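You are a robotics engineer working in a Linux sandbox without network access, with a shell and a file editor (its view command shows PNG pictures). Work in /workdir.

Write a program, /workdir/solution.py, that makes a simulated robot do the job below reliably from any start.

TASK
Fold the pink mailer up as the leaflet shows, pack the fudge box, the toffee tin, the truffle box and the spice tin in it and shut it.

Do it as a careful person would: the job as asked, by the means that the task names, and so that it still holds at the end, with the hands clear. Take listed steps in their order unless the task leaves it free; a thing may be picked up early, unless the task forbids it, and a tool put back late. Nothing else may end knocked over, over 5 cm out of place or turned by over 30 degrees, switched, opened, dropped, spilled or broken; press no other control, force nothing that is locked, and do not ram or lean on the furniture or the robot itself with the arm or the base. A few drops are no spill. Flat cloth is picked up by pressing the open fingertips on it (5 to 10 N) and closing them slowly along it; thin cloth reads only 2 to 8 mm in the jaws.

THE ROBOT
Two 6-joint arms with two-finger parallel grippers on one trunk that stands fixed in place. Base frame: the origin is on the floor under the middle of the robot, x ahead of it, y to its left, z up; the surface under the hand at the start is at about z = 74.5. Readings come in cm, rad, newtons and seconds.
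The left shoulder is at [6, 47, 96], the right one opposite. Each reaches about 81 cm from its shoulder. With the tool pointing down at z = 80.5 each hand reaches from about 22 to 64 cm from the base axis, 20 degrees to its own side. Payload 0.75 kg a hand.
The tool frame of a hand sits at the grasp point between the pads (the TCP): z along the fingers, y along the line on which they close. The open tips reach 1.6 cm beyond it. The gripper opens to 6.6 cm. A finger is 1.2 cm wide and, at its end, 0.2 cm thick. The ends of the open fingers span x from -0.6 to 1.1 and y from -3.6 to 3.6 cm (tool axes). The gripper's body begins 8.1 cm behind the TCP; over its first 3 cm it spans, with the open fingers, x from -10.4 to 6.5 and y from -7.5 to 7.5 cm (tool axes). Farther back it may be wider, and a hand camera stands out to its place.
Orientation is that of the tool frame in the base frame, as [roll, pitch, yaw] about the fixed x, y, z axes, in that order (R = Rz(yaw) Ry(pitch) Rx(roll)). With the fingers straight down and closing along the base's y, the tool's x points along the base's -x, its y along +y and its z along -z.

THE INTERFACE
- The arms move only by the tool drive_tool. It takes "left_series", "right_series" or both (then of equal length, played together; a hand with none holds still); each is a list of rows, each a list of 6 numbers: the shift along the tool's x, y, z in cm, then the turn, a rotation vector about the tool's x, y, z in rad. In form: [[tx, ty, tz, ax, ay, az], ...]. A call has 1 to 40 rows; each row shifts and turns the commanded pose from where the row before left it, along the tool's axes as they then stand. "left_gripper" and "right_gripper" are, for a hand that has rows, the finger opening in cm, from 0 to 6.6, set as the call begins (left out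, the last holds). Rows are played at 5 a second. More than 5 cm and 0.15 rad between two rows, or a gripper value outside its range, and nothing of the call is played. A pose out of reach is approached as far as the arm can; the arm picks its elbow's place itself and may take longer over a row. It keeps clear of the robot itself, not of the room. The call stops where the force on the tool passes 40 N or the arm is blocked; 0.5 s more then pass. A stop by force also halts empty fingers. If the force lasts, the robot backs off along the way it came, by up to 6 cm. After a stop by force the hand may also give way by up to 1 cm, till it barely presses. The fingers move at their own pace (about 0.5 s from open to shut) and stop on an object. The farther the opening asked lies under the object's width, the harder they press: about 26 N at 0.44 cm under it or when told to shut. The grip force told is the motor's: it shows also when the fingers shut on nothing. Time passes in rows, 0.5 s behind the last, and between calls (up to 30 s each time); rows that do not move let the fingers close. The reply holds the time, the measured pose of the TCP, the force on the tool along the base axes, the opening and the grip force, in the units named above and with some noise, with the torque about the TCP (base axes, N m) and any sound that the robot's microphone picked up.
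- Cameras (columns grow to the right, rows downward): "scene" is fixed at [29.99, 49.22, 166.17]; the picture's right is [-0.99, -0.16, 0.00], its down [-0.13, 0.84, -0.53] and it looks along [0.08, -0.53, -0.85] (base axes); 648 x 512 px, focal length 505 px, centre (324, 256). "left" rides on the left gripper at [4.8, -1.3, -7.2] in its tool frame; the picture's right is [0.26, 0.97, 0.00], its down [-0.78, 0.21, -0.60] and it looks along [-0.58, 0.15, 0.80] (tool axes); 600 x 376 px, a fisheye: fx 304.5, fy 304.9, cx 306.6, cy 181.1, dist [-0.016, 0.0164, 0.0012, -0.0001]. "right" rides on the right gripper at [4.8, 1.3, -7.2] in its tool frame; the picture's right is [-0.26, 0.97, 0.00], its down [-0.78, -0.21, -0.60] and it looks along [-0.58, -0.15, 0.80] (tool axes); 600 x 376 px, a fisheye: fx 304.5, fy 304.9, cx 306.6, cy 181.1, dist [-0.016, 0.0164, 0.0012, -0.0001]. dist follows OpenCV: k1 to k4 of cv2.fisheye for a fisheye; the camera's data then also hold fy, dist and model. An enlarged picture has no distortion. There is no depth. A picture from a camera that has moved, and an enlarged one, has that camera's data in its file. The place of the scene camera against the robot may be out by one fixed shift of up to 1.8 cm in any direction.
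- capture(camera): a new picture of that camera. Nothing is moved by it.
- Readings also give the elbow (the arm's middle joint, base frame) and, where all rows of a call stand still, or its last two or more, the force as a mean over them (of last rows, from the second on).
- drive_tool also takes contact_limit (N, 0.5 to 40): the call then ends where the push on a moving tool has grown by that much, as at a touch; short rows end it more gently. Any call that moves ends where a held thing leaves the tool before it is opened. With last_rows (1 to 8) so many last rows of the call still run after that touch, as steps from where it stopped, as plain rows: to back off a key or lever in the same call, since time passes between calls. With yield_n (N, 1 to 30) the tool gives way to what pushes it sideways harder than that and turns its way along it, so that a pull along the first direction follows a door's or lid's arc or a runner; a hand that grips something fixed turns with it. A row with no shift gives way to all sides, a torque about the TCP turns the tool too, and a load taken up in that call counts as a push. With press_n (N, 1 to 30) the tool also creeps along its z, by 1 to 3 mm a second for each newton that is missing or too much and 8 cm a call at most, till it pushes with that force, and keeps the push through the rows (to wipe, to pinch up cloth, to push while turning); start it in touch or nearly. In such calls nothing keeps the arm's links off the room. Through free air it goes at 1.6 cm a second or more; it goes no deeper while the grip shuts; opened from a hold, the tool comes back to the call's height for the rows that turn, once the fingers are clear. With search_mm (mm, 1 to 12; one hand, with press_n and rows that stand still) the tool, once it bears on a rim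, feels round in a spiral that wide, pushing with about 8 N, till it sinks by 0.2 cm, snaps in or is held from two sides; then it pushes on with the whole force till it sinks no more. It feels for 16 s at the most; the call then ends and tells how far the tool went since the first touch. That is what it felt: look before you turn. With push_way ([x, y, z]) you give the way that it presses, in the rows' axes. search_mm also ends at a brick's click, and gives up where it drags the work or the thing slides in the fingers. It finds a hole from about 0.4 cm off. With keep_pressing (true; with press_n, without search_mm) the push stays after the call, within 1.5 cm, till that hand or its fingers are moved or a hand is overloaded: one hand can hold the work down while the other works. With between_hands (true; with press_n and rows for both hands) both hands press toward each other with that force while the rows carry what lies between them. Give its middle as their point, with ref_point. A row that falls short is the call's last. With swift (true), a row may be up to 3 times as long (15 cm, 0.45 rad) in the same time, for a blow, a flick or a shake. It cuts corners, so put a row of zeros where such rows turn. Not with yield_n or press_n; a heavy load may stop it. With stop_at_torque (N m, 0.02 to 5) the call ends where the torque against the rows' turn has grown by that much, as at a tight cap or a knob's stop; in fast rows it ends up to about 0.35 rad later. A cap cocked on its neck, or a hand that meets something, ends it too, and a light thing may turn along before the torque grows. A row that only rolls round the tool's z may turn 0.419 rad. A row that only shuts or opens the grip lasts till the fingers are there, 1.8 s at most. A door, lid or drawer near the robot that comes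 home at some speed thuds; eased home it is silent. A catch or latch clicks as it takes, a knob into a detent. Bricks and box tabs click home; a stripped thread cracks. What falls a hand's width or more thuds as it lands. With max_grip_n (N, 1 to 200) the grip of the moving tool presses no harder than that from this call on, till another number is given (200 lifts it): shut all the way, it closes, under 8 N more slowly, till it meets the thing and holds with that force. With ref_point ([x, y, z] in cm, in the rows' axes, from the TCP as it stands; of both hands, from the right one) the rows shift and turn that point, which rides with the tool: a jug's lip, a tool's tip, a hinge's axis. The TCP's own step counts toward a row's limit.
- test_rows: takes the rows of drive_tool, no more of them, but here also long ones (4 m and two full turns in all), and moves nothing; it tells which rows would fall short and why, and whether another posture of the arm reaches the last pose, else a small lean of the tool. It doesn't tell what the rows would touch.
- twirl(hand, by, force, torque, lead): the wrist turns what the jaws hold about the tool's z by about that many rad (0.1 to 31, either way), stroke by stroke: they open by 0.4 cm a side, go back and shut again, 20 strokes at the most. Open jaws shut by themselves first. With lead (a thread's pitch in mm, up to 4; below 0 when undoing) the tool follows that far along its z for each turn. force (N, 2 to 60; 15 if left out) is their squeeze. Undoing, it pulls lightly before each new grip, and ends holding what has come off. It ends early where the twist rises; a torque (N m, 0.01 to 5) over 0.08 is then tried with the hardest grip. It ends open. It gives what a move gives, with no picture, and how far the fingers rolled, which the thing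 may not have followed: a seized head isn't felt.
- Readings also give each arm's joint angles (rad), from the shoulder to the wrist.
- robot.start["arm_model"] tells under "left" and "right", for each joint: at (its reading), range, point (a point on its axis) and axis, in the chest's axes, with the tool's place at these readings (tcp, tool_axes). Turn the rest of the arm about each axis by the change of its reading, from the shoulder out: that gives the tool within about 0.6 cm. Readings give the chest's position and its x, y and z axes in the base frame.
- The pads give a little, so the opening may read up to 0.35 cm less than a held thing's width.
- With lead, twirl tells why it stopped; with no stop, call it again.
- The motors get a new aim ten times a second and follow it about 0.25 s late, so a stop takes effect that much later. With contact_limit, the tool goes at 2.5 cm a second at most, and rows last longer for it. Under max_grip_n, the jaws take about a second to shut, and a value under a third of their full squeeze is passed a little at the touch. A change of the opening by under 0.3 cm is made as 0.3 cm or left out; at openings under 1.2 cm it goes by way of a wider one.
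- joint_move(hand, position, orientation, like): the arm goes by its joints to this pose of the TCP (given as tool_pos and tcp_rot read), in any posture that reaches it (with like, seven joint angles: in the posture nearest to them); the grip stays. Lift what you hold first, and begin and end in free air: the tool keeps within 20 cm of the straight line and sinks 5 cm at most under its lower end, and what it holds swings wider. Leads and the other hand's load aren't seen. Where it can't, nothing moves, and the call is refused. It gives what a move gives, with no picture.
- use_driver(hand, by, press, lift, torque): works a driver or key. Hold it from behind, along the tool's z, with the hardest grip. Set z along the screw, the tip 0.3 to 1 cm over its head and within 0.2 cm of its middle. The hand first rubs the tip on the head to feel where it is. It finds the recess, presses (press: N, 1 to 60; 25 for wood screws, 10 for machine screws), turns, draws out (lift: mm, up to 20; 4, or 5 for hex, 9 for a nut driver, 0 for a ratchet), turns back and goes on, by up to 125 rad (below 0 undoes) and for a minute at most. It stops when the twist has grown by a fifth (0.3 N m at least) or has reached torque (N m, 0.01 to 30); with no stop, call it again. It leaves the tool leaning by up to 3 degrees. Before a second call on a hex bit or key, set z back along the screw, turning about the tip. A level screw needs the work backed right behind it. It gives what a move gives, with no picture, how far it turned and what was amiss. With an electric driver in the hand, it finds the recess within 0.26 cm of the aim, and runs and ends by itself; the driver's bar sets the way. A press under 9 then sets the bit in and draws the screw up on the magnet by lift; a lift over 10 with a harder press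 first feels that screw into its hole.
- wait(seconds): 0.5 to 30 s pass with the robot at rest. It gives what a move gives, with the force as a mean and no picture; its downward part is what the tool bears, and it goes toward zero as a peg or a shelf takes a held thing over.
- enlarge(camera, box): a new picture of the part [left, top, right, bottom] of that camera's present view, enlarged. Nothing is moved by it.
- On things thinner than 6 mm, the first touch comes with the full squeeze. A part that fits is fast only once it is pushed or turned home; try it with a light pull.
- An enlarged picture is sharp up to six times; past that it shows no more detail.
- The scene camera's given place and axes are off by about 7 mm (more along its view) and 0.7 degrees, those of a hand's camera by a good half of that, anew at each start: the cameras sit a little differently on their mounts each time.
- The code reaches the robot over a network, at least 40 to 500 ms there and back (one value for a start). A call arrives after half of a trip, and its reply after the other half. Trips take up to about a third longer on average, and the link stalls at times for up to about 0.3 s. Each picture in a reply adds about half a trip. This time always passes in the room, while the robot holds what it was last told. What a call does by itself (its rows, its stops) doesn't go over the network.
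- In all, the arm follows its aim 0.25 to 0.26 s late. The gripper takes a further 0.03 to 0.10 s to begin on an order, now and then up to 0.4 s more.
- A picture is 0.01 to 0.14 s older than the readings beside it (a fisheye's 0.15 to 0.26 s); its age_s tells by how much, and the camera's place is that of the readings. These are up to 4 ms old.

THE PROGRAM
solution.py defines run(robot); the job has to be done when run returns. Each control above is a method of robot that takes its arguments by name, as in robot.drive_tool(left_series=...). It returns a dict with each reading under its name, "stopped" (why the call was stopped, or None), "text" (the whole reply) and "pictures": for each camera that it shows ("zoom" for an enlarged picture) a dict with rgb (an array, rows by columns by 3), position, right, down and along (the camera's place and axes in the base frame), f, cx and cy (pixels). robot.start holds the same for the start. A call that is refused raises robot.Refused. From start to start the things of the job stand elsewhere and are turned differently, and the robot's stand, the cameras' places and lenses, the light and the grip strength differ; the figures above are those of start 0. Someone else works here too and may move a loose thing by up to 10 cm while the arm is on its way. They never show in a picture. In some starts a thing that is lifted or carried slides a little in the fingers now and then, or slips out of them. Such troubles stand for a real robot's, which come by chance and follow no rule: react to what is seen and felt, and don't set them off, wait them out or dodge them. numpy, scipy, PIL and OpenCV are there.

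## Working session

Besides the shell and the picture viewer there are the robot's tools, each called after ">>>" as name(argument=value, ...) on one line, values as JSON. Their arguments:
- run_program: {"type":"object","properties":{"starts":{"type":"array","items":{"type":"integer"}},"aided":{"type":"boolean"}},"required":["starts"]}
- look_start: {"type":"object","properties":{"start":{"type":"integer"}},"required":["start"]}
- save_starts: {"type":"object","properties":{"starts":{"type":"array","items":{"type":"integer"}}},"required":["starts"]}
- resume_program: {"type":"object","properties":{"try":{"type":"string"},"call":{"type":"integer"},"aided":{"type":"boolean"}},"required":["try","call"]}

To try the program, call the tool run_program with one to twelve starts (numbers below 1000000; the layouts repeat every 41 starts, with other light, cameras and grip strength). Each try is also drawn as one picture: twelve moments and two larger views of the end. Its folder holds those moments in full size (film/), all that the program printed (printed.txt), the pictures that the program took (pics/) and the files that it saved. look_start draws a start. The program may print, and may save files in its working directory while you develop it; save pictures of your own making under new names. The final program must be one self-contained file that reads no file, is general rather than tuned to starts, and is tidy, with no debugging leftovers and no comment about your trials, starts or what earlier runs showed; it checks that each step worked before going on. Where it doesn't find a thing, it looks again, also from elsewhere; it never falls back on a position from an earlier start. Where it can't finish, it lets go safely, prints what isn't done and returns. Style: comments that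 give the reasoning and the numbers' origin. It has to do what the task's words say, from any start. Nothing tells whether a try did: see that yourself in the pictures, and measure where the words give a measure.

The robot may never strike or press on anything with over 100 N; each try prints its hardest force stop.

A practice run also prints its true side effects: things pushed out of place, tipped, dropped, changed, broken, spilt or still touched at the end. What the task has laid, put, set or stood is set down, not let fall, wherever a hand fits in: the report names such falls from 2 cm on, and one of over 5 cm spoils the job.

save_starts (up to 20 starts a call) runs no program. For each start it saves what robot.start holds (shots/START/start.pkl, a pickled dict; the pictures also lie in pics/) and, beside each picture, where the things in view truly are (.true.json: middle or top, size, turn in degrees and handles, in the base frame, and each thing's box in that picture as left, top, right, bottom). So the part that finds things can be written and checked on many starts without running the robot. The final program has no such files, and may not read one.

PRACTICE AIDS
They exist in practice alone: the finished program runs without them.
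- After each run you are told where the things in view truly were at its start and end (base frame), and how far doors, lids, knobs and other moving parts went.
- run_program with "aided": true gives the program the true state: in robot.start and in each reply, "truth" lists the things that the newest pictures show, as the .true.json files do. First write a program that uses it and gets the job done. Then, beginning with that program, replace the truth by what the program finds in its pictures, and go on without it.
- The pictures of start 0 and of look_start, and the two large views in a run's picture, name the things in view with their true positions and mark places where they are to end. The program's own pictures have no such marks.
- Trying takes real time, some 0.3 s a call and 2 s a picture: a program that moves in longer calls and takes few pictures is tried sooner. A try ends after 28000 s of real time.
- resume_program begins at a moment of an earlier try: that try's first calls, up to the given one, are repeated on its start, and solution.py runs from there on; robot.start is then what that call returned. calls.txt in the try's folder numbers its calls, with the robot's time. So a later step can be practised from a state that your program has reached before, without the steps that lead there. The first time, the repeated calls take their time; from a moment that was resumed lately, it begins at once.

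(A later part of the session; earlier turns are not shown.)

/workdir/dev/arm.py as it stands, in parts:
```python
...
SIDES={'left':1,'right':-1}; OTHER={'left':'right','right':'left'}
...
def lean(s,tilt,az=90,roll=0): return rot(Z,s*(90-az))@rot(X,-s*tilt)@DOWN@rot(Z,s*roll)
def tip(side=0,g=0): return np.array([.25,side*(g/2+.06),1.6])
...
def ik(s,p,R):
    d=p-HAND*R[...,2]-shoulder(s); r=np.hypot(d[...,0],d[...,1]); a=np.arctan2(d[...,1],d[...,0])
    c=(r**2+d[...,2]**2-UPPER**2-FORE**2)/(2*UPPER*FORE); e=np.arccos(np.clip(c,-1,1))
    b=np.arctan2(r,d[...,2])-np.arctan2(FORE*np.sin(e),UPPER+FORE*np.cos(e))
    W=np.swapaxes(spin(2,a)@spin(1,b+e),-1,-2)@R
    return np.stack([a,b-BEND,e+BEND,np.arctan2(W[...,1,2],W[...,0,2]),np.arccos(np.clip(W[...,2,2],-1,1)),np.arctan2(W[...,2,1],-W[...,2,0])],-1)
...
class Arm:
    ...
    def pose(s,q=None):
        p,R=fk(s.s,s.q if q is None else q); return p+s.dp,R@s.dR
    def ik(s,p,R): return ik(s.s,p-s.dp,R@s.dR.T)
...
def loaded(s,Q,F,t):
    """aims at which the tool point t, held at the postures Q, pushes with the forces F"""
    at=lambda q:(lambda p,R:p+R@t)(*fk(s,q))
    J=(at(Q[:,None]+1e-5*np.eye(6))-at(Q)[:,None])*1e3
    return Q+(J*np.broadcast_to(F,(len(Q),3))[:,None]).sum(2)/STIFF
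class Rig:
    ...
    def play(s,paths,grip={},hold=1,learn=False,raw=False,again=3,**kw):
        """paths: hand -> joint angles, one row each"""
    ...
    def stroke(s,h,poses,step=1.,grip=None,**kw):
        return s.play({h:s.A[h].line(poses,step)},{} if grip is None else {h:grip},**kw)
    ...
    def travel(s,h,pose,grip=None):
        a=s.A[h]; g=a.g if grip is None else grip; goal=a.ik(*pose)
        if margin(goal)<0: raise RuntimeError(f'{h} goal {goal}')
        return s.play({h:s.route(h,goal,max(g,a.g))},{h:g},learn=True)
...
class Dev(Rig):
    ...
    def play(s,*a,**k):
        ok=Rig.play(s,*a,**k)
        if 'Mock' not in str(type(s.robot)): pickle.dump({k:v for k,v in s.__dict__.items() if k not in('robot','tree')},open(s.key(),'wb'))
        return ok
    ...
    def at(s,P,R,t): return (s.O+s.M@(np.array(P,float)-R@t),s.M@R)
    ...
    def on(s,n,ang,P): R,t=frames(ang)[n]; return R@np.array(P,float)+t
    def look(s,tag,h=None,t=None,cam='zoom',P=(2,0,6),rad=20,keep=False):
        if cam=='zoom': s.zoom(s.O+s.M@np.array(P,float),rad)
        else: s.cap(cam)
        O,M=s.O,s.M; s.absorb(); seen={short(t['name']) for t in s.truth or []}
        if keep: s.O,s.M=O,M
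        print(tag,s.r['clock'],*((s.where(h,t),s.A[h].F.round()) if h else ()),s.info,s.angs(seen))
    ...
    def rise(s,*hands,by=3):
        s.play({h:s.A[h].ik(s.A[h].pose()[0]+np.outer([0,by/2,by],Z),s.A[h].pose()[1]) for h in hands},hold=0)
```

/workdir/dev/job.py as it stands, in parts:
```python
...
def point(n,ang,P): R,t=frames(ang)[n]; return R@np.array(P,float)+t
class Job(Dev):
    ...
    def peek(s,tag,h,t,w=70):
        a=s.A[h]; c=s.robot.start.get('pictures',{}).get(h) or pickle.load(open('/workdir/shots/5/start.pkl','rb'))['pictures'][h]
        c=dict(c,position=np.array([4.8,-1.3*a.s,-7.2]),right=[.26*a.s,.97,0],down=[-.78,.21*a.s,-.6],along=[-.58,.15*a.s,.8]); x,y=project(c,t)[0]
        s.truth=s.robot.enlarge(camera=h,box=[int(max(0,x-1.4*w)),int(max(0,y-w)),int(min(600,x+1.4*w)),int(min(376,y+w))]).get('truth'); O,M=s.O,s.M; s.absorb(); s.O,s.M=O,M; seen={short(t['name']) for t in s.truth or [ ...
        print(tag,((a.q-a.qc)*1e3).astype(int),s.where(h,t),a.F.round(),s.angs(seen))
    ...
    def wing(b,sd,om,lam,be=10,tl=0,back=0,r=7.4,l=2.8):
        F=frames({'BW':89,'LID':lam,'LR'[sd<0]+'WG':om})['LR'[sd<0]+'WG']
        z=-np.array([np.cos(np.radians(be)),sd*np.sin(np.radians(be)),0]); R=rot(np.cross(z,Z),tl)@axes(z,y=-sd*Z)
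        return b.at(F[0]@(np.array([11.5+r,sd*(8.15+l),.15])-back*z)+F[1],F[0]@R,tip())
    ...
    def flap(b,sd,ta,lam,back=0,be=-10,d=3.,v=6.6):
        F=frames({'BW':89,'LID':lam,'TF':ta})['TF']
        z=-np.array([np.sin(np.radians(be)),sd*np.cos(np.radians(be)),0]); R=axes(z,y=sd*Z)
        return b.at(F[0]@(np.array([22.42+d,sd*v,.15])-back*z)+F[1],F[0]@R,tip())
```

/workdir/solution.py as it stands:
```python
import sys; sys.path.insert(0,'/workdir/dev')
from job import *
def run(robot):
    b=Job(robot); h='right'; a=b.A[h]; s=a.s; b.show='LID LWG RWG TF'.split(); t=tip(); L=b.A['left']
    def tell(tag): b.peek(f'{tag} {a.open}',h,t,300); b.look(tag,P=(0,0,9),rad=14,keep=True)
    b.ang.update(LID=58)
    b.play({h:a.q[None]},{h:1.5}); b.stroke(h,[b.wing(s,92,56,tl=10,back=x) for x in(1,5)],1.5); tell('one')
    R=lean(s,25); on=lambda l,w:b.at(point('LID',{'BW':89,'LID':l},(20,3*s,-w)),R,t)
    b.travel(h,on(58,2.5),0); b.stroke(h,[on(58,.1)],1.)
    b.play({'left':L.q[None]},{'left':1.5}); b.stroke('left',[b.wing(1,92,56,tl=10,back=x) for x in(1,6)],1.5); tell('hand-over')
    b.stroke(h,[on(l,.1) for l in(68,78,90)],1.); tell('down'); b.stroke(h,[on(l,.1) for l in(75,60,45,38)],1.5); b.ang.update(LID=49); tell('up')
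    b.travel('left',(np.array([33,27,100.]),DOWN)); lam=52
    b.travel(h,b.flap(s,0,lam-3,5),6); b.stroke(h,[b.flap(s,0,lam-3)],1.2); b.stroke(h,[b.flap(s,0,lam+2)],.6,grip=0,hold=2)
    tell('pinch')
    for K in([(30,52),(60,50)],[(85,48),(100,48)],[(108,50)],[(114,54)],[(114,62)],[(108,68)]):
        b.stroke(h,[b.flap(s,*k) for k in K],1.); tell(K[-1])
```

```bash
cd /workdir; cat dev/job.py; cat tools/dry.py tools/mont.py
```

```text
from arm import *
def leans(s,tilts,azs,rolls): return np.array([lean(s,t,a,r) for r in rolls for t in tilts for a in azs])
def scoop(out,tilt,along,flip):
    """open hand whose outer finger stands lowest; out is the level direction to that finger"""
    out=unit(out); e=np.cross(Z,out); return rot(out,-along)@rot(e,tilt)@np.c_[-flip*np.cross(out,Z),flip*out,-Z]
BOX=np.array([[np.min(PANELS[n][3],0),np.max(PANELS[n][3],0)] for n in NAMES])
def card_gap(P,ang):
    """distance of points (mailer frame) from the nearest panel"""
    F=frames(ang); d=np.full(P.shape[:-1],99.)
    for n,(lo,hi) in zip(NAMES,BOX):
        R,t=F[n]; q=(P-t)@R; e=np.maximum(np.maximum(lo-q[...,:2],q[...,:2]-hi),0)
        if n[1:]=='WG': e[...,0]=np.maximum(e[...,0],.7*(np.abs(q[...,1])-q[...,0]+2.5))
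        d=np.minimum(d,np.sqrt((e**2).sum(-1)+(q[...,2]-T/2)**2)-T/2)
    return d
def ball_gap(A,ra,B,rb):
    """A: (n, a, 3) against B: (b, 3)"""
    c=B.mean(0); A=(A-c).astype(np.float32); B=(B-c).astype(np.float32)
    d=np.sqrt(np.maximum((A**2).sum(-1)[...,None]+(B**2).sum(-1)-2*A@B.T,0)); return ((d-rb).min(-1)-ra).min(-1)
def point(n,ang,P): R,t=frames(ang)[n]; return R@np.array(P,float)+t
class Job(Dev):
    held=None; split=[]
    def rate(s,h,P,Rs,ts,g,angs,bare=4.,sink=0):
        """P (n,k,3) tip points, Rs (n,k,3,3), ts (n,k,3); returns the room (cm) of each of the n ways, and its balls"""
        a=s.A[h]; R=s.M@Rs; Q=a.ik(s.O+P@s.M.T-np.einsum('nkij,nkj->nki',R,ts),R); n,k=Q.shape[:2]
        m=np.minimum(np.minimum(Q-LOW,HIGH-Q).min((1,2)),Q[...,2].min(1)-BEND-.15)
        if k>1: m=np.where(np.abs(np.diff(Q,axis=1)).max((1,2))<1.2,m,-1)
        B,r=arm_balls(a.s,Q.reshape(-1,6),g); B=B.reshape(n,k,len(r),3)+a.dp
        own=np.r_[hand_balls(a.s,g)[:,:3],np.full((6,3),99)]; near=(np.linalg.norm(own-ts[:,:,None],axis=3)<bare)*9.
        L=(B-s.O)@s.M
        card=np.min([(card_gap(L[:,min(i,k-1)],{**s.ang,**ang})-r+near[:,min(i,k-1)]).min(1) for i,ang in enumerate(angs)],0)
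        fixed=(np.minimum(B[...,2]-74.5+(np.abs(own[:,2])<6)*9,np.hypot(np.maximum(B[...,0]-18.3,0),np.maximum(B[...,2]-81.4-sink,0)))-r).min((1,2))
        return np.c_[card+.8,fixed+.3,12*m],B.reshape(n,-1,3),np.tile(r,k)
    def plan(s,h,P,Rs,ts,g,angs,spots=None,bare=4.,cost=0,also=[],sink=0):
        """the way of holding the working hand, and the other hand's place, that leave the most room"""
        Rs=np.asarray(Rs); Rs=Rs if Rs.ndim==4 else Rs[:,None]; n,k=len(Rs),np.shape(P)[-2]; o=OTHER[h]; b=s.A[o]
        P,Rs,ts=np.broadcast_to(P,(n,k,3)),np.broadcast_to(Rs,(n,k,3,3)),np.broadcast_to(ts,(n,k,3))
        parts,B,r=s.rate(h,P,Rs,ts,g,angs,bare,sink); room=parts.min(1); cost=np.broadcast_to(cost,n); soft=lambda d:-np.exp(-d/1.2)
        if spots is None: i=np.argmax(soft(parts).sum(1)-cost); print('  plan',i,parts[i]); return i,None
        H=[(p,t,az,ro) for p in spots for t,az in [(0,90)]+[(t,az) for t in(13,25,33,40) for az in range(10,200,30)] for ro in(0,-45,45,-90,90)]
        Hp=np.array([x[0] for x in H],float); HR=np.array([lean(b.s,*x[1:]) for x in H])
        hp,HB,hr=s.rate(o,Hp[:,None],HR[:,None],np.broadcast_to(tip(),(len(H),1,3)),0,list(angs)+also,2.2,2)
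        hs=soft(hp).sum(1)-np.array([x[1] for x in H])*.002-np.repeat(np.arange(len(spots)),len(H)//len(spots))*.06
        if s.held and s.held[0]==o:
            hs+=.25*((np.abs(Hp-s.held[1]).max(1)<1e-6)&(np.abs(HR-s.held[2]).max((1,2))<1e-6))
        keep=np.flatnonzero(hp.min(1)>0); best=(-1e9,)
        for i in np.argsort(cost-soft(parts).sum(1))[:8]:
            d=ball_gap(HB[keep],hr,B[i],r)-.7; score=soft(parts[i]).sum()-cost[i]+hs[keep]+soft(d); j=score.argmax()
            if score[j]>best[0]: best=(score[j],i,keep[j],d[j])
        _,i,j,d=best; print('  plan',i,parts[i],'hold',H[j],hp[j],f'{d:.1f}')
        return i,(Hp[j],HR[j])
    def clear(s,h):
        """the hand goes up and to its own side"""
        a=s.A[h]
        if s.held and s.held[0]==h: s.rise(h); s.held=None
        s.travel(h,(np.array([33,a.s*27,92.]),DOWN))
    def hold(s,h,spot,F=20):
        if s.held and s.held[0]==h and np.allclose(s.held[1],spot[0]) and np.allclose(s.held[2],spot[1]): return
        if s.held: s.rise(s.held[0]); s.held=None
        a,o=s.A[h],s.A[OTHER[h]]; q=a.ik(*s.at(spot[0]+1.5*Z,spot[1],tip()))
        if s.gaps(h,q,0,cKDTree([[0,0,0]]))[0]<s.gaps(h,q,0,cKDTree([[0,0,0]]),False)[0]-.01 or o.pose()[0][1]*o.s<8: s.clear(o.name)
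        s.press({h:spot},F); s.held=(h,*spot)
    def follow(s,h,P,Rs,t,step=1.5,grip=None,**kw):
        k=len(P); Rs=np.broadcast_to(Rs,(k,3,3)); t=np.broadcast_to(t,(k,3))
        return s.stroke(h,[s.at(p,R,x) for p,R,x in zip(P,Rs,t)],step,grip,**kw)
    def lift(s,h,edges,out,span,spots,angs,height):
        """raises a flat panel by its edge"""
        a=s.A[h]; out=np.array(out,float); G=6.6
        ways=[(np.array(E,float),al,f,tl,y) for E in edges for f in(1,-1) for al in(-10,10,-16,16) for tl,y in((13,10),)]
        Rs=np.array([rot(Z,y*np.sign(al))@scoop(out,tl,al,f) for _,al,f,tl,y in ways])
        corner=lambda i,g:tip(ways[i][2],g)-.5*np.sign(Rs[i][2,0])*X
        P=np.array([[E+out*.9+Z*3,E+out*.9,E-out*1.6+Z*height] for E,*_ in ways]); ts=np.array([[corner(i,g) for g in(G,G,3.6)] for i in range(len(ways))])
        i,spot=s.plan(h,P,Rs,ts,G,[{},{},angs],spots,cost=[abs(w[1])*.01+(w[3]<13)*.06+(w[4]>12)*.03 for w in ways],bare=7.2,sink=1.3); E,al,f=ways[i][:3]; R=Rs[i]; t=ts[i,0]; print('  lift',ways[i])
        if spot: s.hold(OTHER[h],spot)
        s.edge(h,E,out,span,R,f,height)
    def edge(s,h,E,out,span,R,f,height,N=4.5,shift=1.1,quiet=False):
        a=s.A[h]; corner=lambda g:tip(f,g)-.5*np.sign(np.round(R[2,0],2))*X; t=corner(6.6)
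        s.travel(h,s.at(E+out*.9+Z*3,R,t),6.6); s.follow(h,[E+out*.7+.7*Z],R,t,1); band=(a.qc-a.q)[1]
        tell=lambda tag:s.peek(f'{tag} {a.open}',h,corner(a.open))
        at=lambda q:(lambda p,Q:s.M.T@(p+Q@t))(*a.pose(q)); J=np.array([at(a.q+1e-4*e)-at(a.q) for e in np.eye(6)])*1e4; e=np.eye(6)
        s.play({h:a.qc+np.outer(np.linspace(.25,1,4),e[1])*(s.where(h,t)[2]+.9)/-J[1,2]},raw=True)
        p,Q=a.pose(); q=a.ik(p-s.M@out*shift,Q); s.play({h:np.array([(q+a.q)/2,q])+e[1]*(band+.010)},{h:1.6},raw=True,hold=3,max_grip_n=N)
        lag=a.qc-a.q; lag[1]=band+.007; s.play({h:(a.q+lag)[None]},raw=True,hold=0); tell('in'); lag=a.qc-a.q; lag[1]=-.025
        p,Q=a.pose(); arc=[a.ik(p+s.M@(Z*z-out*(span-np.sqrt(span**2-z*z))),Q) for z in np.linspace(0,height,int(height/.35)+1)]
        Q=np.array([a.q+lag+e[1]*.015]+[q+lag for q in arc])
        for q in np.split(Q,s.split): s.play({h:q},raw=True,hold=0); tell('up')
        p,Q=a.pose(); s.play({h:a.line([(p+s.M@(out*1.5+Z*1.5),Q)],1)},{h:6.6},max_grip_n=200,hold=0)
        if not quiet: tell('off')
    def peek(s,tag,h,t,w=70):
        a=s.A[h]; c=s.robot.start.get('pictures',{}).get(h) or pickle.load(open('/workdir/shots/5/start.pkl','rb'))['pictures'][h]
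        c=dict(c,position=np.array([4.8,-1.3*a.s,-7.2]),right=[.26*a.s,.97,0],down=[-.78,.21*a.s,-.6],along=[-.58,.15*a.s,.8]); x,y=project(c,t)[0]
        s.truth=s.robot.enlarge(camera=h,box=[int(max(0,x-1.4*w)),int(max(0,y-w)),int(min(600,x+1.4*w)),int(min(376,y+w))]).get('truth'); O,M=s.O,s.M; s.absorb(); s.O,s.M=O,M; seen={short(t['name']) for t in s.truth or []}
        print(tag,((a.q-a.qc)*1e3).astype(int),s.where(h,t),a.F.round(),s.angs(seen))
    def raise_lid(b,h):
        a=b.A[h]; s=a.s; n='LR'[s<0]+'WG'; g=2.4; spots=[(0,-3*s,.3),(3,-3*s,.3),(3,-7*s,.3),(-3.5,-7*s,.3)]
        b.lift(h,[(17.6,13.05*s,0)],(0,s,0),4.9,[(17.6,-s*v,.3) for v in(-3,0,3,6)]+[(14,-3*s,.3)],{n:40},3.2)
        B=(15,30,45,60); W=lambda x:point(n,{'BW':x,n:45},(18,10.3*s,.15))
        P=np.array([(18,15.5*s,3),(18,14.6*s,.4),(18,11.6*s,.35),W(0)]+[W(x) for x in B]); t=np.array([tip(s,g)]*3+[tip()]*5)
        angs=[{},{},{n:20},{n:45}]+[{'BW':x,n:45} for x in B]
        Rs=np.array([[rot(Y,-x)@lean(s,45,90,0)@rot(Y,y) for x in(0,0,0,0)+B] for y in(0,-10,10)])
        i,spot=b.plan(h,P,Rs,t,g,angs,spots,bare=6,cost=[0,.2,.2]); R=Rs[i]
        b.hold(OTHER[h],spot); b.travel(h,b.at(P[0],R[0],t[0]),g)
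        b.follow(h,P[1:4],R[1:4],t[1:4],.8); b.peek('under',h,tip())
        b.play({h:a.qd[None]},{h:0}); b.peek(f'pinch {a.open}',h,tip())
        b.follow(h,P[4:],R[4:],t[4:],1.5); b.peek('up',h,tip())
        b.follow(h,P[[6,5]],R[[6,5]],t[4],1.5); b.play({h:a.qd[None]},{h:4}); p,Q=a.pose(); b.stroke(h,[(p-6*Q[:,2],Q)],2); b.look('off',P=(12,0,4),rad=9)
    def sweep_lid(b,h):
        a=b.A[h]; s=a.s; t=tip(s,6.6); lid=b.ang['LID']; B=(8,20,35,55,75,90,103)
        L=lambda x,l,w,v=6.2:point('LID',{'BW':x,'LID':l},(22.5,v*s,w))
        P=np.array([(23,11*s,3.5),(23,10*s,.45),(22.7,6.6*s,.45)]+[L(x,lid+min(x,9),-1.1) for x in B]); angs=[{}]*3+[{'BW':x,'LID':lid+min(x,14)} for x in B]
        Rs=np.array([[rot(Z,s*y)@rot(Y,-min(k*x+lid*(x>0),top))@lean(s,min(45+x,62),90,0) for x in(0,0,0)+B] for y in(0,10,20) for k,top in((.6,58),(.5,45))])
        i,spot=b.plan(h,P,Rs,t,6.6,angs,[b.held[1],(-3.5,-7*s,.3),(3,-12*s,.3),(2,-17.5*s,.3)],bare=7,cost=np.arange(6)*.05); R=Rs[i]
        b.hold(OTHER[h],spot); b.travel(h,b.at(P[0],R[0],t),6.6); b.follow(h,P[1:3],R[1],t,.9); b.look('under',h,t,P=(14,0,2),rad=6)
        b.follow(h,P[3:],R[3:],t,2.5); b.look('up',h,t,P=(6,0,4),rad=6)
        b.follow(h,[L(75,lid,-1.5),L(45,lid,-3),L(45,lid,-3,18)],R[[-3,-4,-4]],t,2.5); b.look('off',P=(7,0,3),rad=4)
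    def settle(b,goal):
        if b.held: b.rise(b.held[0]); b.held=None
        for h in SIDES: b.clear(h)
        spots={h:(np.array([1,17.5*s,.3]),b.M.T@DOWN) for h,s in SIDES.items()}; b.press(spots,10); t=tip(); Q={}
        w=turn_vec(b.M.T)[2]; d=goal-b.O; k=int(max(np.linalg.norm(d)/.8,abs(w)/.04))+2
        for h,a in b.A.items():
            p,R=a.pose(); Q[h]=np.array([loaded(a.s,a.ik(b.O+f*d+spin(2,f*w)@(p-b.O),spin(2,f*w)@R)[None],-10*Z+3*unit(d),t)[0] for f in np.linspace(0,1,k)])
        b.play(Q); b.rise(*SIDES); b.look('settled',P=(7,0,3),rad=6)
    def front_wall(b,h):
        a=b.A[h]; s=a.s; n='LR'[s<0]+'FE'; g=5; spots=[(1,-3*s,.3),(3,-3*s,.3),(3,-7*s,.3),(-3.5,-7*s,.3)]
        if b.ang[n]<15: b.lift(h,[(-8.3,14.23*s,0)],(0,s,0),5.23,spots,{n:40},3.2)
        B=(15,30,46); W=lambda x:point(n,{'FW':x,n:47},(-8.6,11.5*s,.15))
        P=np.array([(-8.6,18.5*s,2.5),(-8.6,17.6*s,.55),(-8.6,12.6*s,.55),W(0)]+[W(x) for x in B]); t=np.array([tip(s,g)]*3+[tip()]*4)
        angs=[{},{},{n:20},{n:45}]+[{'FW':x,n:45} for x in B]
        ys=(0,-10,10,-20,20,-30,30); Rs=np.array([[rot(Y,x)@lean(s,43,90,0)@rot(Y,y)@rot(Z,f) for x in(0,0,0,0)+B] for f in(0,) for y in ys])
        i,spot=b.plan(h,P,Rs,t,g,angs,[b.held[1]]+spots,bare=6,cost=np.abs(ys)*.01); R=Rs[i]
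        b.hold(OTHER[h],spot); b.travel(h,b.at(P[0],R[0],t[0]),g)
        b.follow(h,P[1:3],R[1:3],t[1:3],1.); b.peek('under',h,t[0])
        b.follow(h,P[3:4],R[3:4],t[3:4],.7,grip=0); b.peek(f'pinch {a.open}',h,tip())
        b.follow(h,P[4:],R[4:],t[4:],1.); b.peek('up',h,tip())
        b.follow(h,P[[5]],R[[5]],t[4],1.5); b.play({h:a.qd[None]},{h:3}); p,Q=a.pose(); b.stroke(h,[(p-6*Q[:,2],Q)],2); b.look('off',P=(-8,8*s,2),rad=6)
    def over_front(b,h,top=147):
        a=b.A[h]; s=a.s; fw=b.ang['FW']; assert fw>10; g=6.6; v=4.5*s
        edge=lambda x:point('FW',{'FW':x},(-11.48,v,0)); d=min(1.7,edge(fw)[2]-.4); low=lambda x:edge(x)+d*np.array([.22,0,-.97])+.25*X
        K=[x for x in(fw,)+tuple(range(25,140,12))+(top,) if x==fw or x>fw+5]
        P=[low(fw)+[-1.3,0,2],low(fw)-1.2*X]+[low(x) if x<77 else point('FW',{'FW':x},(-9.9,v,0)) for x in K]
        angs=[{},{}]+[{'FW':x} for x in K]
        ways=[(f,al,tl) for f in(1,-1) for al in(0,-10,10,-20,20,-30,30) for tl in(13,7)]
        Rs=np.array([[scoop(-X,tl,al,f)]*len(P) for f,al,tl in ways]); ts=np.array([[tip(f,g)]*len(P) for f,al,tl in ways])
        i,spot=b.plan(h,np.array(P),Rs,ts,g,angs,[(3,-3*s,.3),(3,-7*s,.3)],bare=7.2,cost=[.1*(w[2]<10) for w in ways]); R=Rs[i,0]; t=ts[i,0]; print(ways[i])
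        b.hold(OTHER[h],spot); b.travel(h,b.at(P[0],R,t),g)
        for j in range(1,len(P),3):
            b.follow(h,P[j:j+3],R,t,1.,hold=0); b.peek(angs[j:j+3][-1],h,t)
        b.follow(h,[point('FW',{'FW':x},(-9.9,v,-.8)) for x in(120,95,70)]+[(-9.5,v,8)],R,t,2); b.peek('off',h,t); b.robot.wait(seconds=3); b.look('later',P=(-6,0,3),rad=5)
    def push(b,h,P,Rs,angs,spots,g=0,ts=tip(),step=1.5,peeks=(),names=None,**kw):
        P=np.array(P,float); i,spot=b.plan(h,P,Rs,ts,g,angs,spots,**kw); R=np.broadcast_to(np.asarray(Rs)[i],(len(P),3,3)); t=np.broadcast_to(ts,(len(Rs),len(P),3))[i]
        if names: print('  way',names[i])
        if spot: b.hold(OTHER[h],spot)
        assert not b.r['stopped']; b.travel(h,b.at(P[0],R[0],t[0]),g); j=1
        for k in list(peeks)+[len(P)-1]:
            assert b.follow(h,P[j:k+1],R[j:k+1],t[j:k+1],step); j=k+1
            b.ang.update({n:float(x) for n,x in angs[k].items()}); b.look(f'{k} {[int(x) for x in angs[k].values()]}',h,t[k],P=P[k]*[1,.7,.7],rad=8,keep=k<len(P)-1)
    def over_back(b,h):
        s=b.A[h].s; bw,lid=b.ang['BW'],b.ang['LID']
        K=[(bw,lid,21.5,16,-4.5,62),(bw,lid,21.5,5.5,-4,62),(bw+4,lid+3,21,5.5,-.5,62),(55,22,21,5.5,-.5,62),(70,24,21,5.5,-.5,62),(85,24,21,5.5,-.5,62),(100,22,21,5.5,-.5,62),
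           (115,20,19,3,-.3,40),(130,15,16,3,-.3,40),(145,5,12,3,-.3,40),(160,0,10.3,3,-.3,40),(172,0,10.3,3,-.3,40)]+[(x,0,10.3,5.5,-.3,40) for x in(150,125,100,80,68)]+[(68,0,10.3,20,-3,45)]
        P=[point('LID',{'BW':x,'LID':l},(u,v*s,w)) for x,l,u,v,w,_ in K]; angs=[{'BW':min(max(x,85*(i>11)),145),'LID':l if i<10 else lid} for i,(x,l,*_) in enumerate(K)]
        ways=[(az,az2,ro) for az in(90,100,110) for az2 in(100,115,130) for ro in(0,)]
        Rs=[[lean(s,k[5],az if k[5]>50 else az2,ro) for k in K] for az,az2,ro in ways]
        b.push(h,P,Rs,angs,[(2,-17.5*s,.3),(0,-13*s,.3)],step=2,peeks=(6,9,10,11),names=ways,bare=6)
    def fold_ear(b,h,e,top=165,spots=0):
        s=b.A[h].s; n='LR'[s<0]+e; d=1 if e=='BE' else -1; e0=b.ang[n]
        K=[(e0,3.2,8,-2),(e0,3.2,4,-1.6)]+[(x,np.interp(x,[20,100],[3,1.7]),np.interp(x,[60,110],[3.8,4.3]),-.2) for x in np.linspace(e0+5,top,9)]+[(x,2,4.3,-.2) for x in(130,100,70)]+[(60,4,8,-1.5)]
        P=[point(n,{**b.ang,n:x},(d*(5.65+r),s*(9+l),w)) for x,r,l,w in K]; angs=[{n:max(k[0],85*(i>10))} for i,k in enumerate(K)]
        ways=[(tl,az,az2,ro) for tl in(52,40,30) for az in(90,105) for az2 in(90,70,50) for ro in(0,90,-90)]
        Rs=[[lean(s,tl,90+d*(np.interp(k[0],[30,150],[az,az2])-90),ro) for k in K] for tl,az,az2,ro in ways]
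        b.push(h,P,Rs,angs,[(0,-3*s,.3),(0,-7*s,.3),(2,-13*s,.3)] if spots==0 else spots,step=1.2,peeks=(6,10),names=ways,bare=4)
    def side_up(b,h):
        s=b.A[h].s; n='LR'[s<0]
        b.lift(h,[(0,21.35*s,0)],(0,s,0),9,[(0,-3*s,.3),(0,0,.3),(0,3*s,.3)],{n+'OW':20,n+'WT':10,n+'IW':10},5.)
        b.look('side',P=(0,12*s,2),rad=7)
    def grab_front(b,h,F=12):
        a=b.A[h]; s=a.s; v=4.5*s; top=point('FW',b.ang,(-11.5,v,0)); u=min(top[0]+2,-5.65)
        ways=[(tl,ro) for tl in(15,25,35) for ro in(90,-90)]; Rs=np.array([lean(s,tl,90,ro) for tl,ro in ways])
        P=np.array([[np.array([u,v,1.6])-R[:,2]*6,(u,v,1.6),(-5.65,v,1.6)] for R in Rs])
        i,_=b.plan(h,P,Rs,tip(),6.6,[{},{},{}],bare=9,cost=[abs(w[0]-25)*.02 for w in ways]); print(ways[i]); R=Rs[i]
        if b.held: b.rise(b.held[0]); b.held=None
        b.travel(h,b.at(P[i,0],R,tip()),6.6); b.follow(h,P[i,1:2],R,tip(),1.5); b.follow(h,P[i,2:],R,tip(),.6,grip=0,hold=3)
        b.ang['FW']=90; b.look(f'pinch {a.open}',h,tip(),P=(-4,0,3),rad=8)
        b.play({h:loaded(s,a.q[None],-F*Z,tip())}); b.look(f'pressed {a.open}',h,tip(),P=(-4,0,3),rad=8)
    def roll(b,h,g=5.4):
        a=b.A[h]; s=a.s; n='LR'[s<0]
        K=np.array([(24,2.5,40),(23.5,.6,40),(20.5,.6,40),(19,1.6,40),(17.5,4,40),(15,7,40),(12,8.6,40),
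           (10,9,40),(7.5,8.6,38),(5.6,7.2,32),(5.2,5.6,22),(5.6,4,12),(6.1,2.8,3),(8.95-g/2,2,0)])
        P=np.c_[0*K[:,0],K[:,0]*s,K[:,1]]; R=np.array([lean(s,x) for x in K[:,2]]); t=np.array([tip()]*7+[tip(-s,g)]*7)
        tell=lambda k:b.look(f'{k} {a.open}',h,t[k],P=(0,9*s,4),rad=7,keep=True)
        b.travel(h,b.at(P[0],R[0],t[0]),0); j=1
        for k in(4,6,8,9,10,11,13):
            assert b.follow(h,P[j:k+1],R[j:k+1],t[j:k+1],1.,grip=g if j>6 else None); j=k+1; tell(k)
        b.play({h:a.qd[None]},{h:0},hold=4); tell(k)
        b.play({h:a.qd[None]},{h:4},hold=2); tell(k); b.rise(h,by=8); b.look('off',P=(0,9*s,4),rad=7)
    def thread(b,h,P,Rs,ts,gs,angs,bare=4.,cost=0,stiff=3.,sink=0):
        """for each way point one of the n ways, so that the hand keeps room and turns little"""
        a=b.A[h]; n,k=np.shape(Rs)[:2]; P,ts,gs=np.broadcast_to(P,(n,k,3)),np.broadcast_to(ts,(n,k,3)),np.broadcast_to(gs,k); Rs=np.asarray(Rs)
        o=b.A[OTHER[h]]; OB,ro=arm_balls(o.s,o.q,o.g); rated=[b.rate(h,P[:,j:j+1],Rs[:,j:j+1],ts[:,j:j+1],gs[j],angs[j:j+1],bare,sink) for j in range(k)]
        parts=np.array([np.c_[p,ball_gap(B,r,OB[0]+o.dp,ro)-.7] for p,B,r in rated]); C=np.exp(-parts/1.2).sum(2)+cost
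        R=b.M@Rs; Q=a.ik(b.O+P@b.M.T-np.einsum('nkij,nkj->nki',R,ts),R); best=C[0]; back=[]
        for j in range(1,k):
            D=best[:,None]+stiff*((Q[:,None,j-1]-Q[None,:,j])**2).sum(2); back.append(D.argmin(0)); best=D.min(0)+C[j]
        I=[best.argmin()]
        for B in back[::-1]: I.insert(0,B[I[0]])
        J=np.arange(k); print('  thread',parts[J,I].min(0)); return I,P[I,J],Rs[I,J],ts[I,J]
    def turn(b,h,goal,to):
        """pinches the front wall and turns the mailer"""
        a=b.A[h]; s=a.s; best=(-9,); yaw=np.degrees(turn_vec(b.M)[2]); f=np.linspace(0,1,31); d0=(to-yaw)%360
        top=point('FW',b.ang,(-11.5,0,0)); u=min(top[0]+2,-5.65)
        for d in(d0,d0-360):
          for ro in(90,-90):
            for v in(-4,4):
                P=np.array([-5.65,v,2]); R=lean(1,0,90,ro); F=[(b.O+x*(np.r_[goal,74.5]-b.O),rot(Z,yaw+x*d)) for x in f]
                Q=np.array([a.ik(O+M@(P-R@tip()),M@R) for O,M in F]); m=margin(Q); print(int(d),ro,v,round(m,2),end='; ')
                if m>best[0]: best=(m,R,Q,F[-1],P)
        _,R,Q,F,P=best; P0=np.r_[u,P[1:]]
        b.travel(h,b.at(P0-6*R[:,2],R,tip()),6.6); b.follow(h,[P0],R,tip(),1.5); b.follow(h,[P],R,tip(),.6,grip=0,hold=3)
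        b.play({h:Q}); b.O,b.M=F; b.let_go(h); b.look(f'turned',P=(0,0,3),rad=14)
    def slide(b,h,d):
        p,R=b.A[h].pose(); b.stroke(h,[(p+d,R)],1.); b.O=b.O+d
    def raise_side(b,h,s):
        K=np.array([(24,2.5,40),(23.5,.6,40),(20.5,.6,40),(19,1.6,40),(17.5,4,40),(15,7,40),(12.5,8.4,40),(11,8.6,40),(15,9,40),(19,9,40)])
        P=np.c_[0*K[:,0],K[:,0]*s,K[:,1]]; R=np.array([lean(s,x) for x in K[:,2]]); t=tip()
        b.travel(h,b.at(P[0],R[0],t),0); j=1
        for k in(5,7,9):
            assert b.follow(h,P[j:k+1],R[j:k+1],t,1.); j=k+1; b.look(f'{k}',h,t,P=(0,12*s,4),rad=9,keep=k<9)
    def let_go(b,h,g=6.6,by=8):
        a=b.A[h]; b.play({h:a.q[None]},{h:g}); p,Q=a.pose(); b.stroke(h,[(p-by*Q[:,2],Q)],2)
    def back(b,h,y=0):
        a=b.A[h]; s=a.s; v=-6*s; top=point('FW',b.ang,(-11.5,v,0)); u=min(top[0]+2,-5.65); P=np.array([-5.65,v,2.2]); best=(-9,)
        yaw=np.degrees(turn_vec(b.M)[2])%360
        for ro in(90,-90):
            R=lean(-s,35,90,ro); F=[(b.O+x*(np.array([23.15,y,74.5])-b.O),rot(Z,yaw+min(1,2*x)*(180-yaw))) for x in np.linspace(0,1,16)]
            Q=np.array([a.ik(O+M@(P-R@tip()),M@R) for O,M in F]); m=margin(Q); print(ro,round(m,2),(R@[-1,0,0]),end='; ')
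            if m>.1 and R[2,0]>best[0]: best=(R[2,0],R,Q,F[-1])
        _,R,Q,F=best
        b.travel(h,b.at(np.array([u,v,2.2])-6*R[:,2],R,tip()),6.6); b.follow(h,[(u,v,2.2)],R,tip(),1.5); b.follow(h,[P],R,tip(),.6,grip=0,hold=3); b.ang['FW']=90
        b.play({h:Q}); b.O,b.M=F; b.ang['BW']=90
        for k in range(2): b.play({h:loaded(s,a.q[None],-10*X-4*Z,tip())},hold=2)
        b.look(f'pressed {a.open}',h,tip(),P=(0,0,3),rad=12)
    def die(b,h,s):
        a=b.A[h]; n='LR'[s<0]
        K=np.array([(20,4,55,6.6,0),(16,3.5,58,6.6,0),(12.8,3.4,58,6.6,0),(10.9,3.9,57,6.6,2),(9.5,4.3,50,6.6,4),(9.5,4.3,38,3.6,4),(9.55,4.1,22,2.7,4),(9.55,3.4,8,1.9,2),(9.55,2.6,0,1.2,0)])
        C=[(53,20,5),(65,20,5),(85,25,10),(90,30,15),(90,35,25),(90,50,40),(90,65,65),(90,80,80),(90,88,88)]; angs=[{n+'OW':c[0],n+'WT':c[1],n+'IW':c[2]} for c in C]
        ways=[(f,al,u) for f in(0,180) for al in range(0,41,5) for u in(-.5,)]
        P=np.array([np.c_[0*K[:,0]+u,K[:,0]*s,K[:,1]] for f,al,u in ways]); Rs=np.array([[rot(X,-s*x)@rot(Y,-al)@DOWN@rot(Z,f) for x in K[:,2]] for f,al,u in ways])
        ts=np.array([[tip(s if f==0 else -s,x) for x in K[:,3]] for f,al,u in ways])
        I,P,R,t=b.thread(h,P,Rs,ts,K[:,3],angs,bare=9.5); print([ways[i][:2] for i in I])
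        tell=lambda k:b.look(f'{k} {a.open}',h,t[k],P=(0,9*s,4),rad=7,keep=True)
        b.travel(h,b.at(P[0],R[0],t[0]),6.6); j=1; last=b.at(P[0],R[0],t[0]); F0=0
        for k in(4,5,6,7,8):
            Q=[]
            for i in range(j,k+1):
                q=a.line([b.at(P[i],R[i],t[i])],1.,last); last=b.at(P[i],R[i],t[i]); Q+=list(loaded(a.s,q,np.outer(np.linspace(K[i-1,4],K[i,4],len(q)+1)[1:],-s*b.M[:,1]),t[i]))
            assert b.play({h:np.array(Q)},{h:K[k,3]}); j=k+1; tell(k)
        b.play({h:a.qd[None]},{h:0},hold=4); tell(k)
        b.play({h:a.qd[None]},{h:4},hold=2); tell(k); p,Q=a.pose(); b.stroke(h,[(p-8*Q[:,2],Q)],2); b.look('off',P=(0,9*s,4),rad=7)
    def grab_side(b,h,s,u=-1.5,al=35):
        a=b.A[h]; R=rot(Y,-al)@DOWN@rot(Z,180); P=np.array([u,9*s,3.4])
        if margin(a.ik(*b.at(P,R,tip())))<.1: R=rot(Y,-al)@DOWN
        b.travel(h,b.at(P-6*R[:,2],R,tip()),4); b.follow(h,[P],R,tip(),1.5); b.play({h:a.qd[None]},{h:0},hold=3)
        b.play({h:loaded(a.s,a.q[None],-6*Z,tip())}); b.look(f'side {a.open}',h,tip(),P=(0,0,3),rad=12)
    def roll2(b,h,s,first=0,fs=(0,180),als=range(-10,41,5)):
        a=b.A[h]; n='LR'[s<0]; g=3.7
        # inner tip v, w, tilt, opening, load, OW, WT, IW
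        K=np.array([(23.5,3,30,0,0,5,8,2),(23,.55,30,0,0,5,8,2),(20.3,.55,30,0,0,5,8,2),(19,1.7,32,0,0,10,12,4),(17.5,4,38,0,0,18,25,10),(15,7,42,0,0,25,40,15),(12.5,8.4,45,0,1,45,40,15),(10,8.6,45,0,2,70,35,12),
          (10,8.6,45,g,2,70,35,12),(8,8.3,45,g,3,90,35,12),(6.8,7.3,44,g,4,90,50,15),(6.2,5.9,30,g,4,90,75,20),(5.8,4.5,14,g,3,90,90,30),(5.7,3.3,3,g,2,90,90,45),(6.4,2.8,0,3,1,90,90,55),(6.4,.9,0,3,1,90,90,65),(8.4,1.2,0,1,0,90,88,88)])
        if first: K[first,:2]=(11,7.7); K[:first]=K[first]; K[:first,0]+=5; K[:first,1]=7.3
        angs=[{n+'OW':c[5],n+'WT':c[6],n+'IW':c[7]} for c in K]
        ways=[(f,al,u) for f in fs for al in als for u in(1.6,)]
        P=np.array([np.c_[0*K[:,0]+u,K[:,0]*s,K[:,1]] for f,al,u in ways]); Rs=np.array([[rot(X,-s*x)@rot(Y,-al)@DOWN@rot(Z,f) for x in K[:,2]] for f,al,u in ways])
        ts=np.array([[tip(-s if f==0 else s,x) for x in K[:,3]] for f,al,u in ways])
        I,P,R,t=b.thread(h,P,Rs,ts,K[:,3],angs,bare=9.5); print([ways[i][:2] for i in I])
        tell=lambda k:b.peek(f'{k}',h,t[k],w=200)
        b.travel(h,b.at(P[0],R[0],t[0]),K[0,3]); j=1; last=b.at(P[0],R[0],t[0])
        for k in(5,7,9,11,13,14,15,16)[2*bool(first):]:
            Q=[]
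            for i in range(j,k+1):
                q=a.line([b.at(P[i],R[i],t[i])],1.,last); last=b.at(P[i],R[i],t[i]); Q+=list(loaded(a.s,q,np.outer(np.linspace(K[i-1,4],K[i,4],len(q)+1)[1:],-s*b.M[:,1]),t[i]))
            assert b.play({h:np.array(Q)},{h:K[k,3]}); j=k+1; tell(k)
        b.play({h:a.qd[None]},{h:0},hold=4); tell(k); print(a.open)
        b.play({h:a.q[None]},{h:4},hold=2); tell(k); p,Q=a.pose(); b.stroke(h,[(p-8*Q[:,2],Q)],2); b.look('off',P=(0,9*s,4),rad=7)
    def wing(b,sd,om,lam,be=10,tl=0,back=0,r=7.4,l=2.8):
        F=frames({'BW':89,'LID':lam,'LR'[sd<0]+'WG':om})['LR'[sd<0]+'WG']
        z=-np.array([np.cos(np.radians(be)),sd*np.sin(np.radians(be)),0]); R=rot(np.cross(z,Z),tl)@axes(z,y=-sd*Z)
        return b.at(F[0]@(np.array([11.5+r,sd*(8.15+l),.15])-back*z)+F[1],F[0]@R,tip())
    def wings(b):
        lam=b.ang['LID']; om={h:b.ang['LR'[s<0]+'WG'] for h,s in SIDES.items()}
        for h,s in SIDES.items(): b.travel(h,b.wing(s,om[h],lam,back=5),3)
        go=lambda f,xs,**k:b.play({h:b.A[h].ik(*map(np.array,zip(*[f(h,s,x) for x in xs]))) for h,s in SIDES.items()},**k)
        go(lambda h,s,x:b.wing(s,om[h],lam,back=x),(4,3,2,1,0)); b.play({h:a.qd[None] for h,a in b.A.items()},{h:0 for h in SIDES},hold=2)
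        tell=lambda tag:b.look(f"{tag} {[a.open for a in b.A.values()]} {b.A['left'].F.round()}",'right',tip(),P=(2,0,9),rad=14,keep=True)
        tell('pinch'); go(lambda h,s,x:b.wing(s,om[h]+x*(97-om[h]),lam,tl=10*x*x),np.linspace(0,1,15)[1:]); tell('folded')
        go(lambda h,s,x:b.wing(s,97,x,tl=10),np.linspace(lam,35,7)[1:]); tell(35)
        go(lambda h,s,x:b.wing(s,97-(x-35)*.2,x,tl=10),np.linspace(35,58,7)[1:]); tell(58)
        b.play({h:a.q[None] for h,a in b.A.items()},{h:1.5 for h in SIDES},hold=1); tell('open')
        go(lambda h,s,x:b.wing(s,92,52,tl=10,back=x),(1,3,5,8,11)); tell('off')
    def flap(b,sd,ta,lam,back=0,be=-10,d=3.,v=6.6):
        F=frames({'BW':89,'LID':lam,'TF':ta})['TF']
        z=-np.array([np.sin(np.radians(be)),sd*np.cos(np.radians(be)),0]); R=axes(z,y=sd*Z)
        return b.at(F[0]@(np.array([22.42+d,sd*v,.15])-back*z)+F[1],F[0]@R,tip())
# kinematic dry run: dry.py START|state.pkl  (no physics; catches reach and coding errors)
import sys,pickle,json,runpy,glob,numpy as np
from scipy.spatial.transform import Rotation as Rot
class Mock:
    class Refused(Exception): pass
    def __init__(s,k):
        if k[0]=='t':  # tCLOCK: the newest saved state at that time
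            import os; d=pickle.load(open(max(glob.glob(f'/workdir/dev/states/{k[1:]}_*'),key=os.path.getmtime),'rb')); s.start={**d['r'],'truth':d['truth'],'pictures':{}}
        else:
            s.start=pickle.load(open(f'/workdir/shots/{k}/start.pkl','rb')); tr={}
            for f in glob.glob(f'/workdir/shots/{k}/pics/*.true.json'):
                d=json.load(open(f))
                for t in (d if isinstance(d,list) else d['things']): tr[t['name']]=t
            s.start['truth']=list(tr.values())
        s.r={**s.start,'text':'clock','stopped':None}; s.pics=pickle.load(open('/workdir/shots/5/start.pkl','rb'))['pictures']; s.pics.update(s.start['pictures'])
    def drive_tool(s,**k):
        s.r=dict(s.r)
        for h in('left','right'):
            if h+'_series' in k:
                p=np.array(s.r[h+'_tool_pos']); R=Rot.from_euler('xyz',s.r[h+'_tcp_rot']).as_matrix(); n=len(k[h+'_series'])
                for row in k[h+'_series']: p=p+R@row[:3]; R=R@Rot.from_rotvec(row[3:]).as_matrix()
                s.r[h+'_tool_pos']=list(p); s.r[h+'_tcp_rot']=list(Rot.from_matrix(R).as_euler('xyz'))
                if h+'_gripper' in k: s.r[h+'_opening']=k[h+'_gripper']
        s.r['clock']=round(s.r['clock']+n/5+.8,1); return s.r
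    def wait(s,seconds): return s.r
    def capture(s,camera): return {**s.r,'pictures':s.pics}
    def enlarge(s,camera,box): return {**s.r,'pictures':{'zoom':s.pics[camera]}}
import os; os.chdir('/tmp'); m=Mock(sys.argv[1]); runpy.run_path('/workdir/solution.py')['run'](m); print('dry ok',m.r['clock'])
import sys, cv2, numpy as np, glob, os
# usage: mont.py run cols scale patterns...   (run: 'last' or number)
run=sys.argv[1]; cols=int(sys.argv[2]); sc=float(sys.argv[3])
ds=sorted(glob.glob('/workdir/runs/*'))
d=ds[-1] if run=='last' else [x for x in ds if os.path.basename(x).startswith(run)][-1]
fs=[]
for p in sys.argv[4:]: fs+=sorted(glob.glob(f'{d}/pics/{p}*.png')) or sorted(glob.glob(f'{d}/{p}*.png'))
ims=[]
for f in fs:
    a=cv2.imread(f); a=cv2.resize(a,None,fx=sc,fy=sc,interpolation=cv2.INTER_AREA if sc<1 else cv2.INTER_CUBIC)
    cv2.putText(a,os.path.basename(f)[:-4],(3,14),0,.5,(0,255,0),1); ims.append(a)
rows=[]
for k in range(0,len(ims),cols):
    r=ims[k:k+cols]; h=max(a.shape[0] for a in r)
    rows.append(np.hstack([np.pad(a,((0,h-a.shape[0]),(0,0),(0,0))) for a in r]))
w=max(r.shape[1] for r in rows)
cv2.imwrite('/workdir/pics/a.png',np.vstack([np.pad(r,((0,0),(0,w-r.shape[1]),(0,0))) for r in rows]))
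print(d,len(ims))
```

View /workdir/start0/pics/000_scene.png

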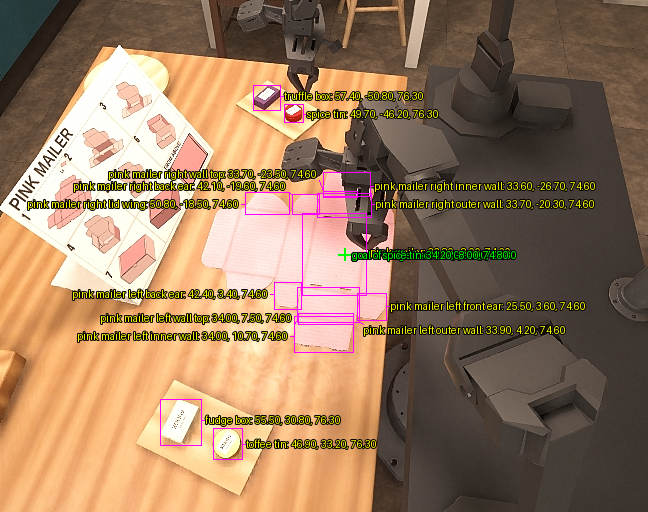

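```bash
cd /workdir; cat > solution.py <<'E'
import sys; sys.path.insert(0,'/workdir/dev')
from job import *
def run(robot):
    b=Job(robot); h='right'; a=b.A[h]; s=a.s; b.show='FW LID LWG RWG TF'.split(); t=tip(); L=b.A['left']
    def tell(tag,keep=True): b.look(f'{tag} {a.open}',P=(0,0,8),rad=13,keep=keep)
    go=lambda f,xs,**k:b.play({h:b.A[h].ik(*map(np.array,zip(*[f(h,s,x) for x in xs]))) for h,s in SIDES.items()},**k)
    go(lambda h,s,x:b.wing(s,92,x,tl=10),(54,50,46,42)); tell('eased')
    go(lambda h,s,x:b.wing(s,92,42,tl=10,back=x),(0,0),grip={h:2.5 for h in SIDES}); tell('open')
    go(lambda h,s,x:b.wing(s,92,42,tl=10,back=x),(1,3,5,8,11)); tell('off',False)
    b.travel('left',(np.array([33,27,100.]),DOWN))
    R=lean(s,20); on=lambda l,w:b.at(point('LID',{'BW':89,'LID':l},(20,2*s,-w)),R,t)
    b.travel(h,on(30,3.5),0); b.stroke(h,[on(l,.1) for l in(32,45,58,68,78,90)],1.2); tell('down'); b.stroke(h,[on(l,.1) for l in(75,60,45,38)]+[on(38,3)],1.5); tell('up',False)
    lam=b.ang['LID'] if b.ang['LID']>40 else 49; k=dict(be=-20,d=2.3,v=6.3)
    b.travel(h,b.flap(s,0,lam,5,**k),6); b.stroke(h,[b.flap(s,0,lam,**k)],1.2); b.stroke(h,[b.flap(s,0,lam+2,**k)],.6,grip=0,hold=2)
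    tell('pinch')
    for K in([(30,52),(60,52)],[(85,52),(100,52)],[(116,52)],[(116,62)],[(110,70)]):
        b.stroke(h,[b.flap(s,*x,**k) for x in K],1.); tell(K[-1])
    b.peek('in',h,t,300)
    b.play({h:a.q[None]},{h:2.5}); tell('open'); p,Q=a.pose(); b.stroke(h,[(p-5*Q[:,2],Q)],1.5); tell('off',False)
    b.travel(h,on(66,3.5),0); b.stroke(h,[on(l,.1) for l in(68,78,90)],1.); tell('down'); b.play({h:loaded(s,a.q[None],-10*Z,t)}); tell('pressed'); b.rise(h,by=6); tell('end',False)
E
tools/py tools/dry.py t598.6 2>&1 | tail -30; grep -n "^374\|^ *374" runs/090*/calls.txt | cut -c1-150
```

```text
state 598.6 0.0
eased 0.26 600.4 [[40.5, -1.6, 74.6] yaw -2 tilt 0] FW=89? LID=33 TF=-0 LWG=92 RWG=100
open 2.5 601.8 [[40.5, -1.6, 74.6] yaw -2 tilt 0] FW=89? LID=33 TF=-0 LWG=92 RWG=100
off 2.5 603.8 [[40.5, -1.6, 74.6] yaw -2 tilt 0] FW=89? LID=33 TF=-0 LWG=92 RWG=100
down 0 614.4 [[40.5, -1.6, 74.6] yaw -2 tilt 0] FW=89? LID=33 TF=-0 LWG=92 RWG=100
up 0 617.2 [[40.5, -1.6, 74.6] yaw -2 tilt 0] FW=89? LID=33 TF=-0 LWG=92 RWG=100
pinch 0 626.0 [[40.5, -1.6, 74.6] yaw -2 tilt 0] FW=89? LID=33 TF=-0 LWG=92 RWG=100
(60, 52) 0 629.0 [[40.5, -1.6, 74.6] yaw -2 tilt 0] FW=89? LID=33 TF=-0 LWG=92 RWG=100
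(100, 52) 0 631.4 [[40.5, -1.6, 74.6] yaw -2 tilt 0] FW=89? LID=33 TF=-0 LWG=92 RWG=100
(116, 52) 0 633.0 [[40.5, -1.6, 74.6] yaw -2 tilt 0] FW=89? LID=33 TF=-0 LWG=92 RWG=100
(116, 62) 0 634.4 [[40.5, -1.6, 74.6] yaw -2 tilt 0] FW=89? LID=33 TF=-0 LWG=92 RWG=100
(110, 70) 0 635.8 [[40.5, -1.6, 74.6] yaw -2 tilt 0] FW=89? LID=33 TF=-0 LWG=92 RWG=100
in [ -4 -16  -6 -14  -8  20] [-4.67 -6.48  7.55] [ 1. -2.  4.] FW=89? LID=33 TF=-0 LWG=92 RWG=100
open 2.5 637.0 [[40.5, -1.6, 74.6] yaw -2 tilt 0] FW=89? LID=33 TF=-0 LWG=92 RWG=100
off 2.5 638.8 [[40.5, -1.6, 74.6] yaw -2 tilt 0] FW=89? LID=33 TF=-0 LWG=92 RWG=100
down 0 646.6 [[40.5, -1.6, 74.6] yaw -2 tilt 0] FW=89? LID=33 TF=-0 LWG=92 RWG=100
pressed 0 647.8 [[40.5, -1.6, 74.6] yaw -2 tilt 0] FW=89? LID=33 TF=-0 LWG=92 RWG=100
end 0 649.2 [[40.5, -1.6, 74.6] yaw -2 tilt 0] FW=89? LID=33 TF=-0 LWG=92 RWG=100
dry ok 649.2
374:374 598.8 s enlarge
```

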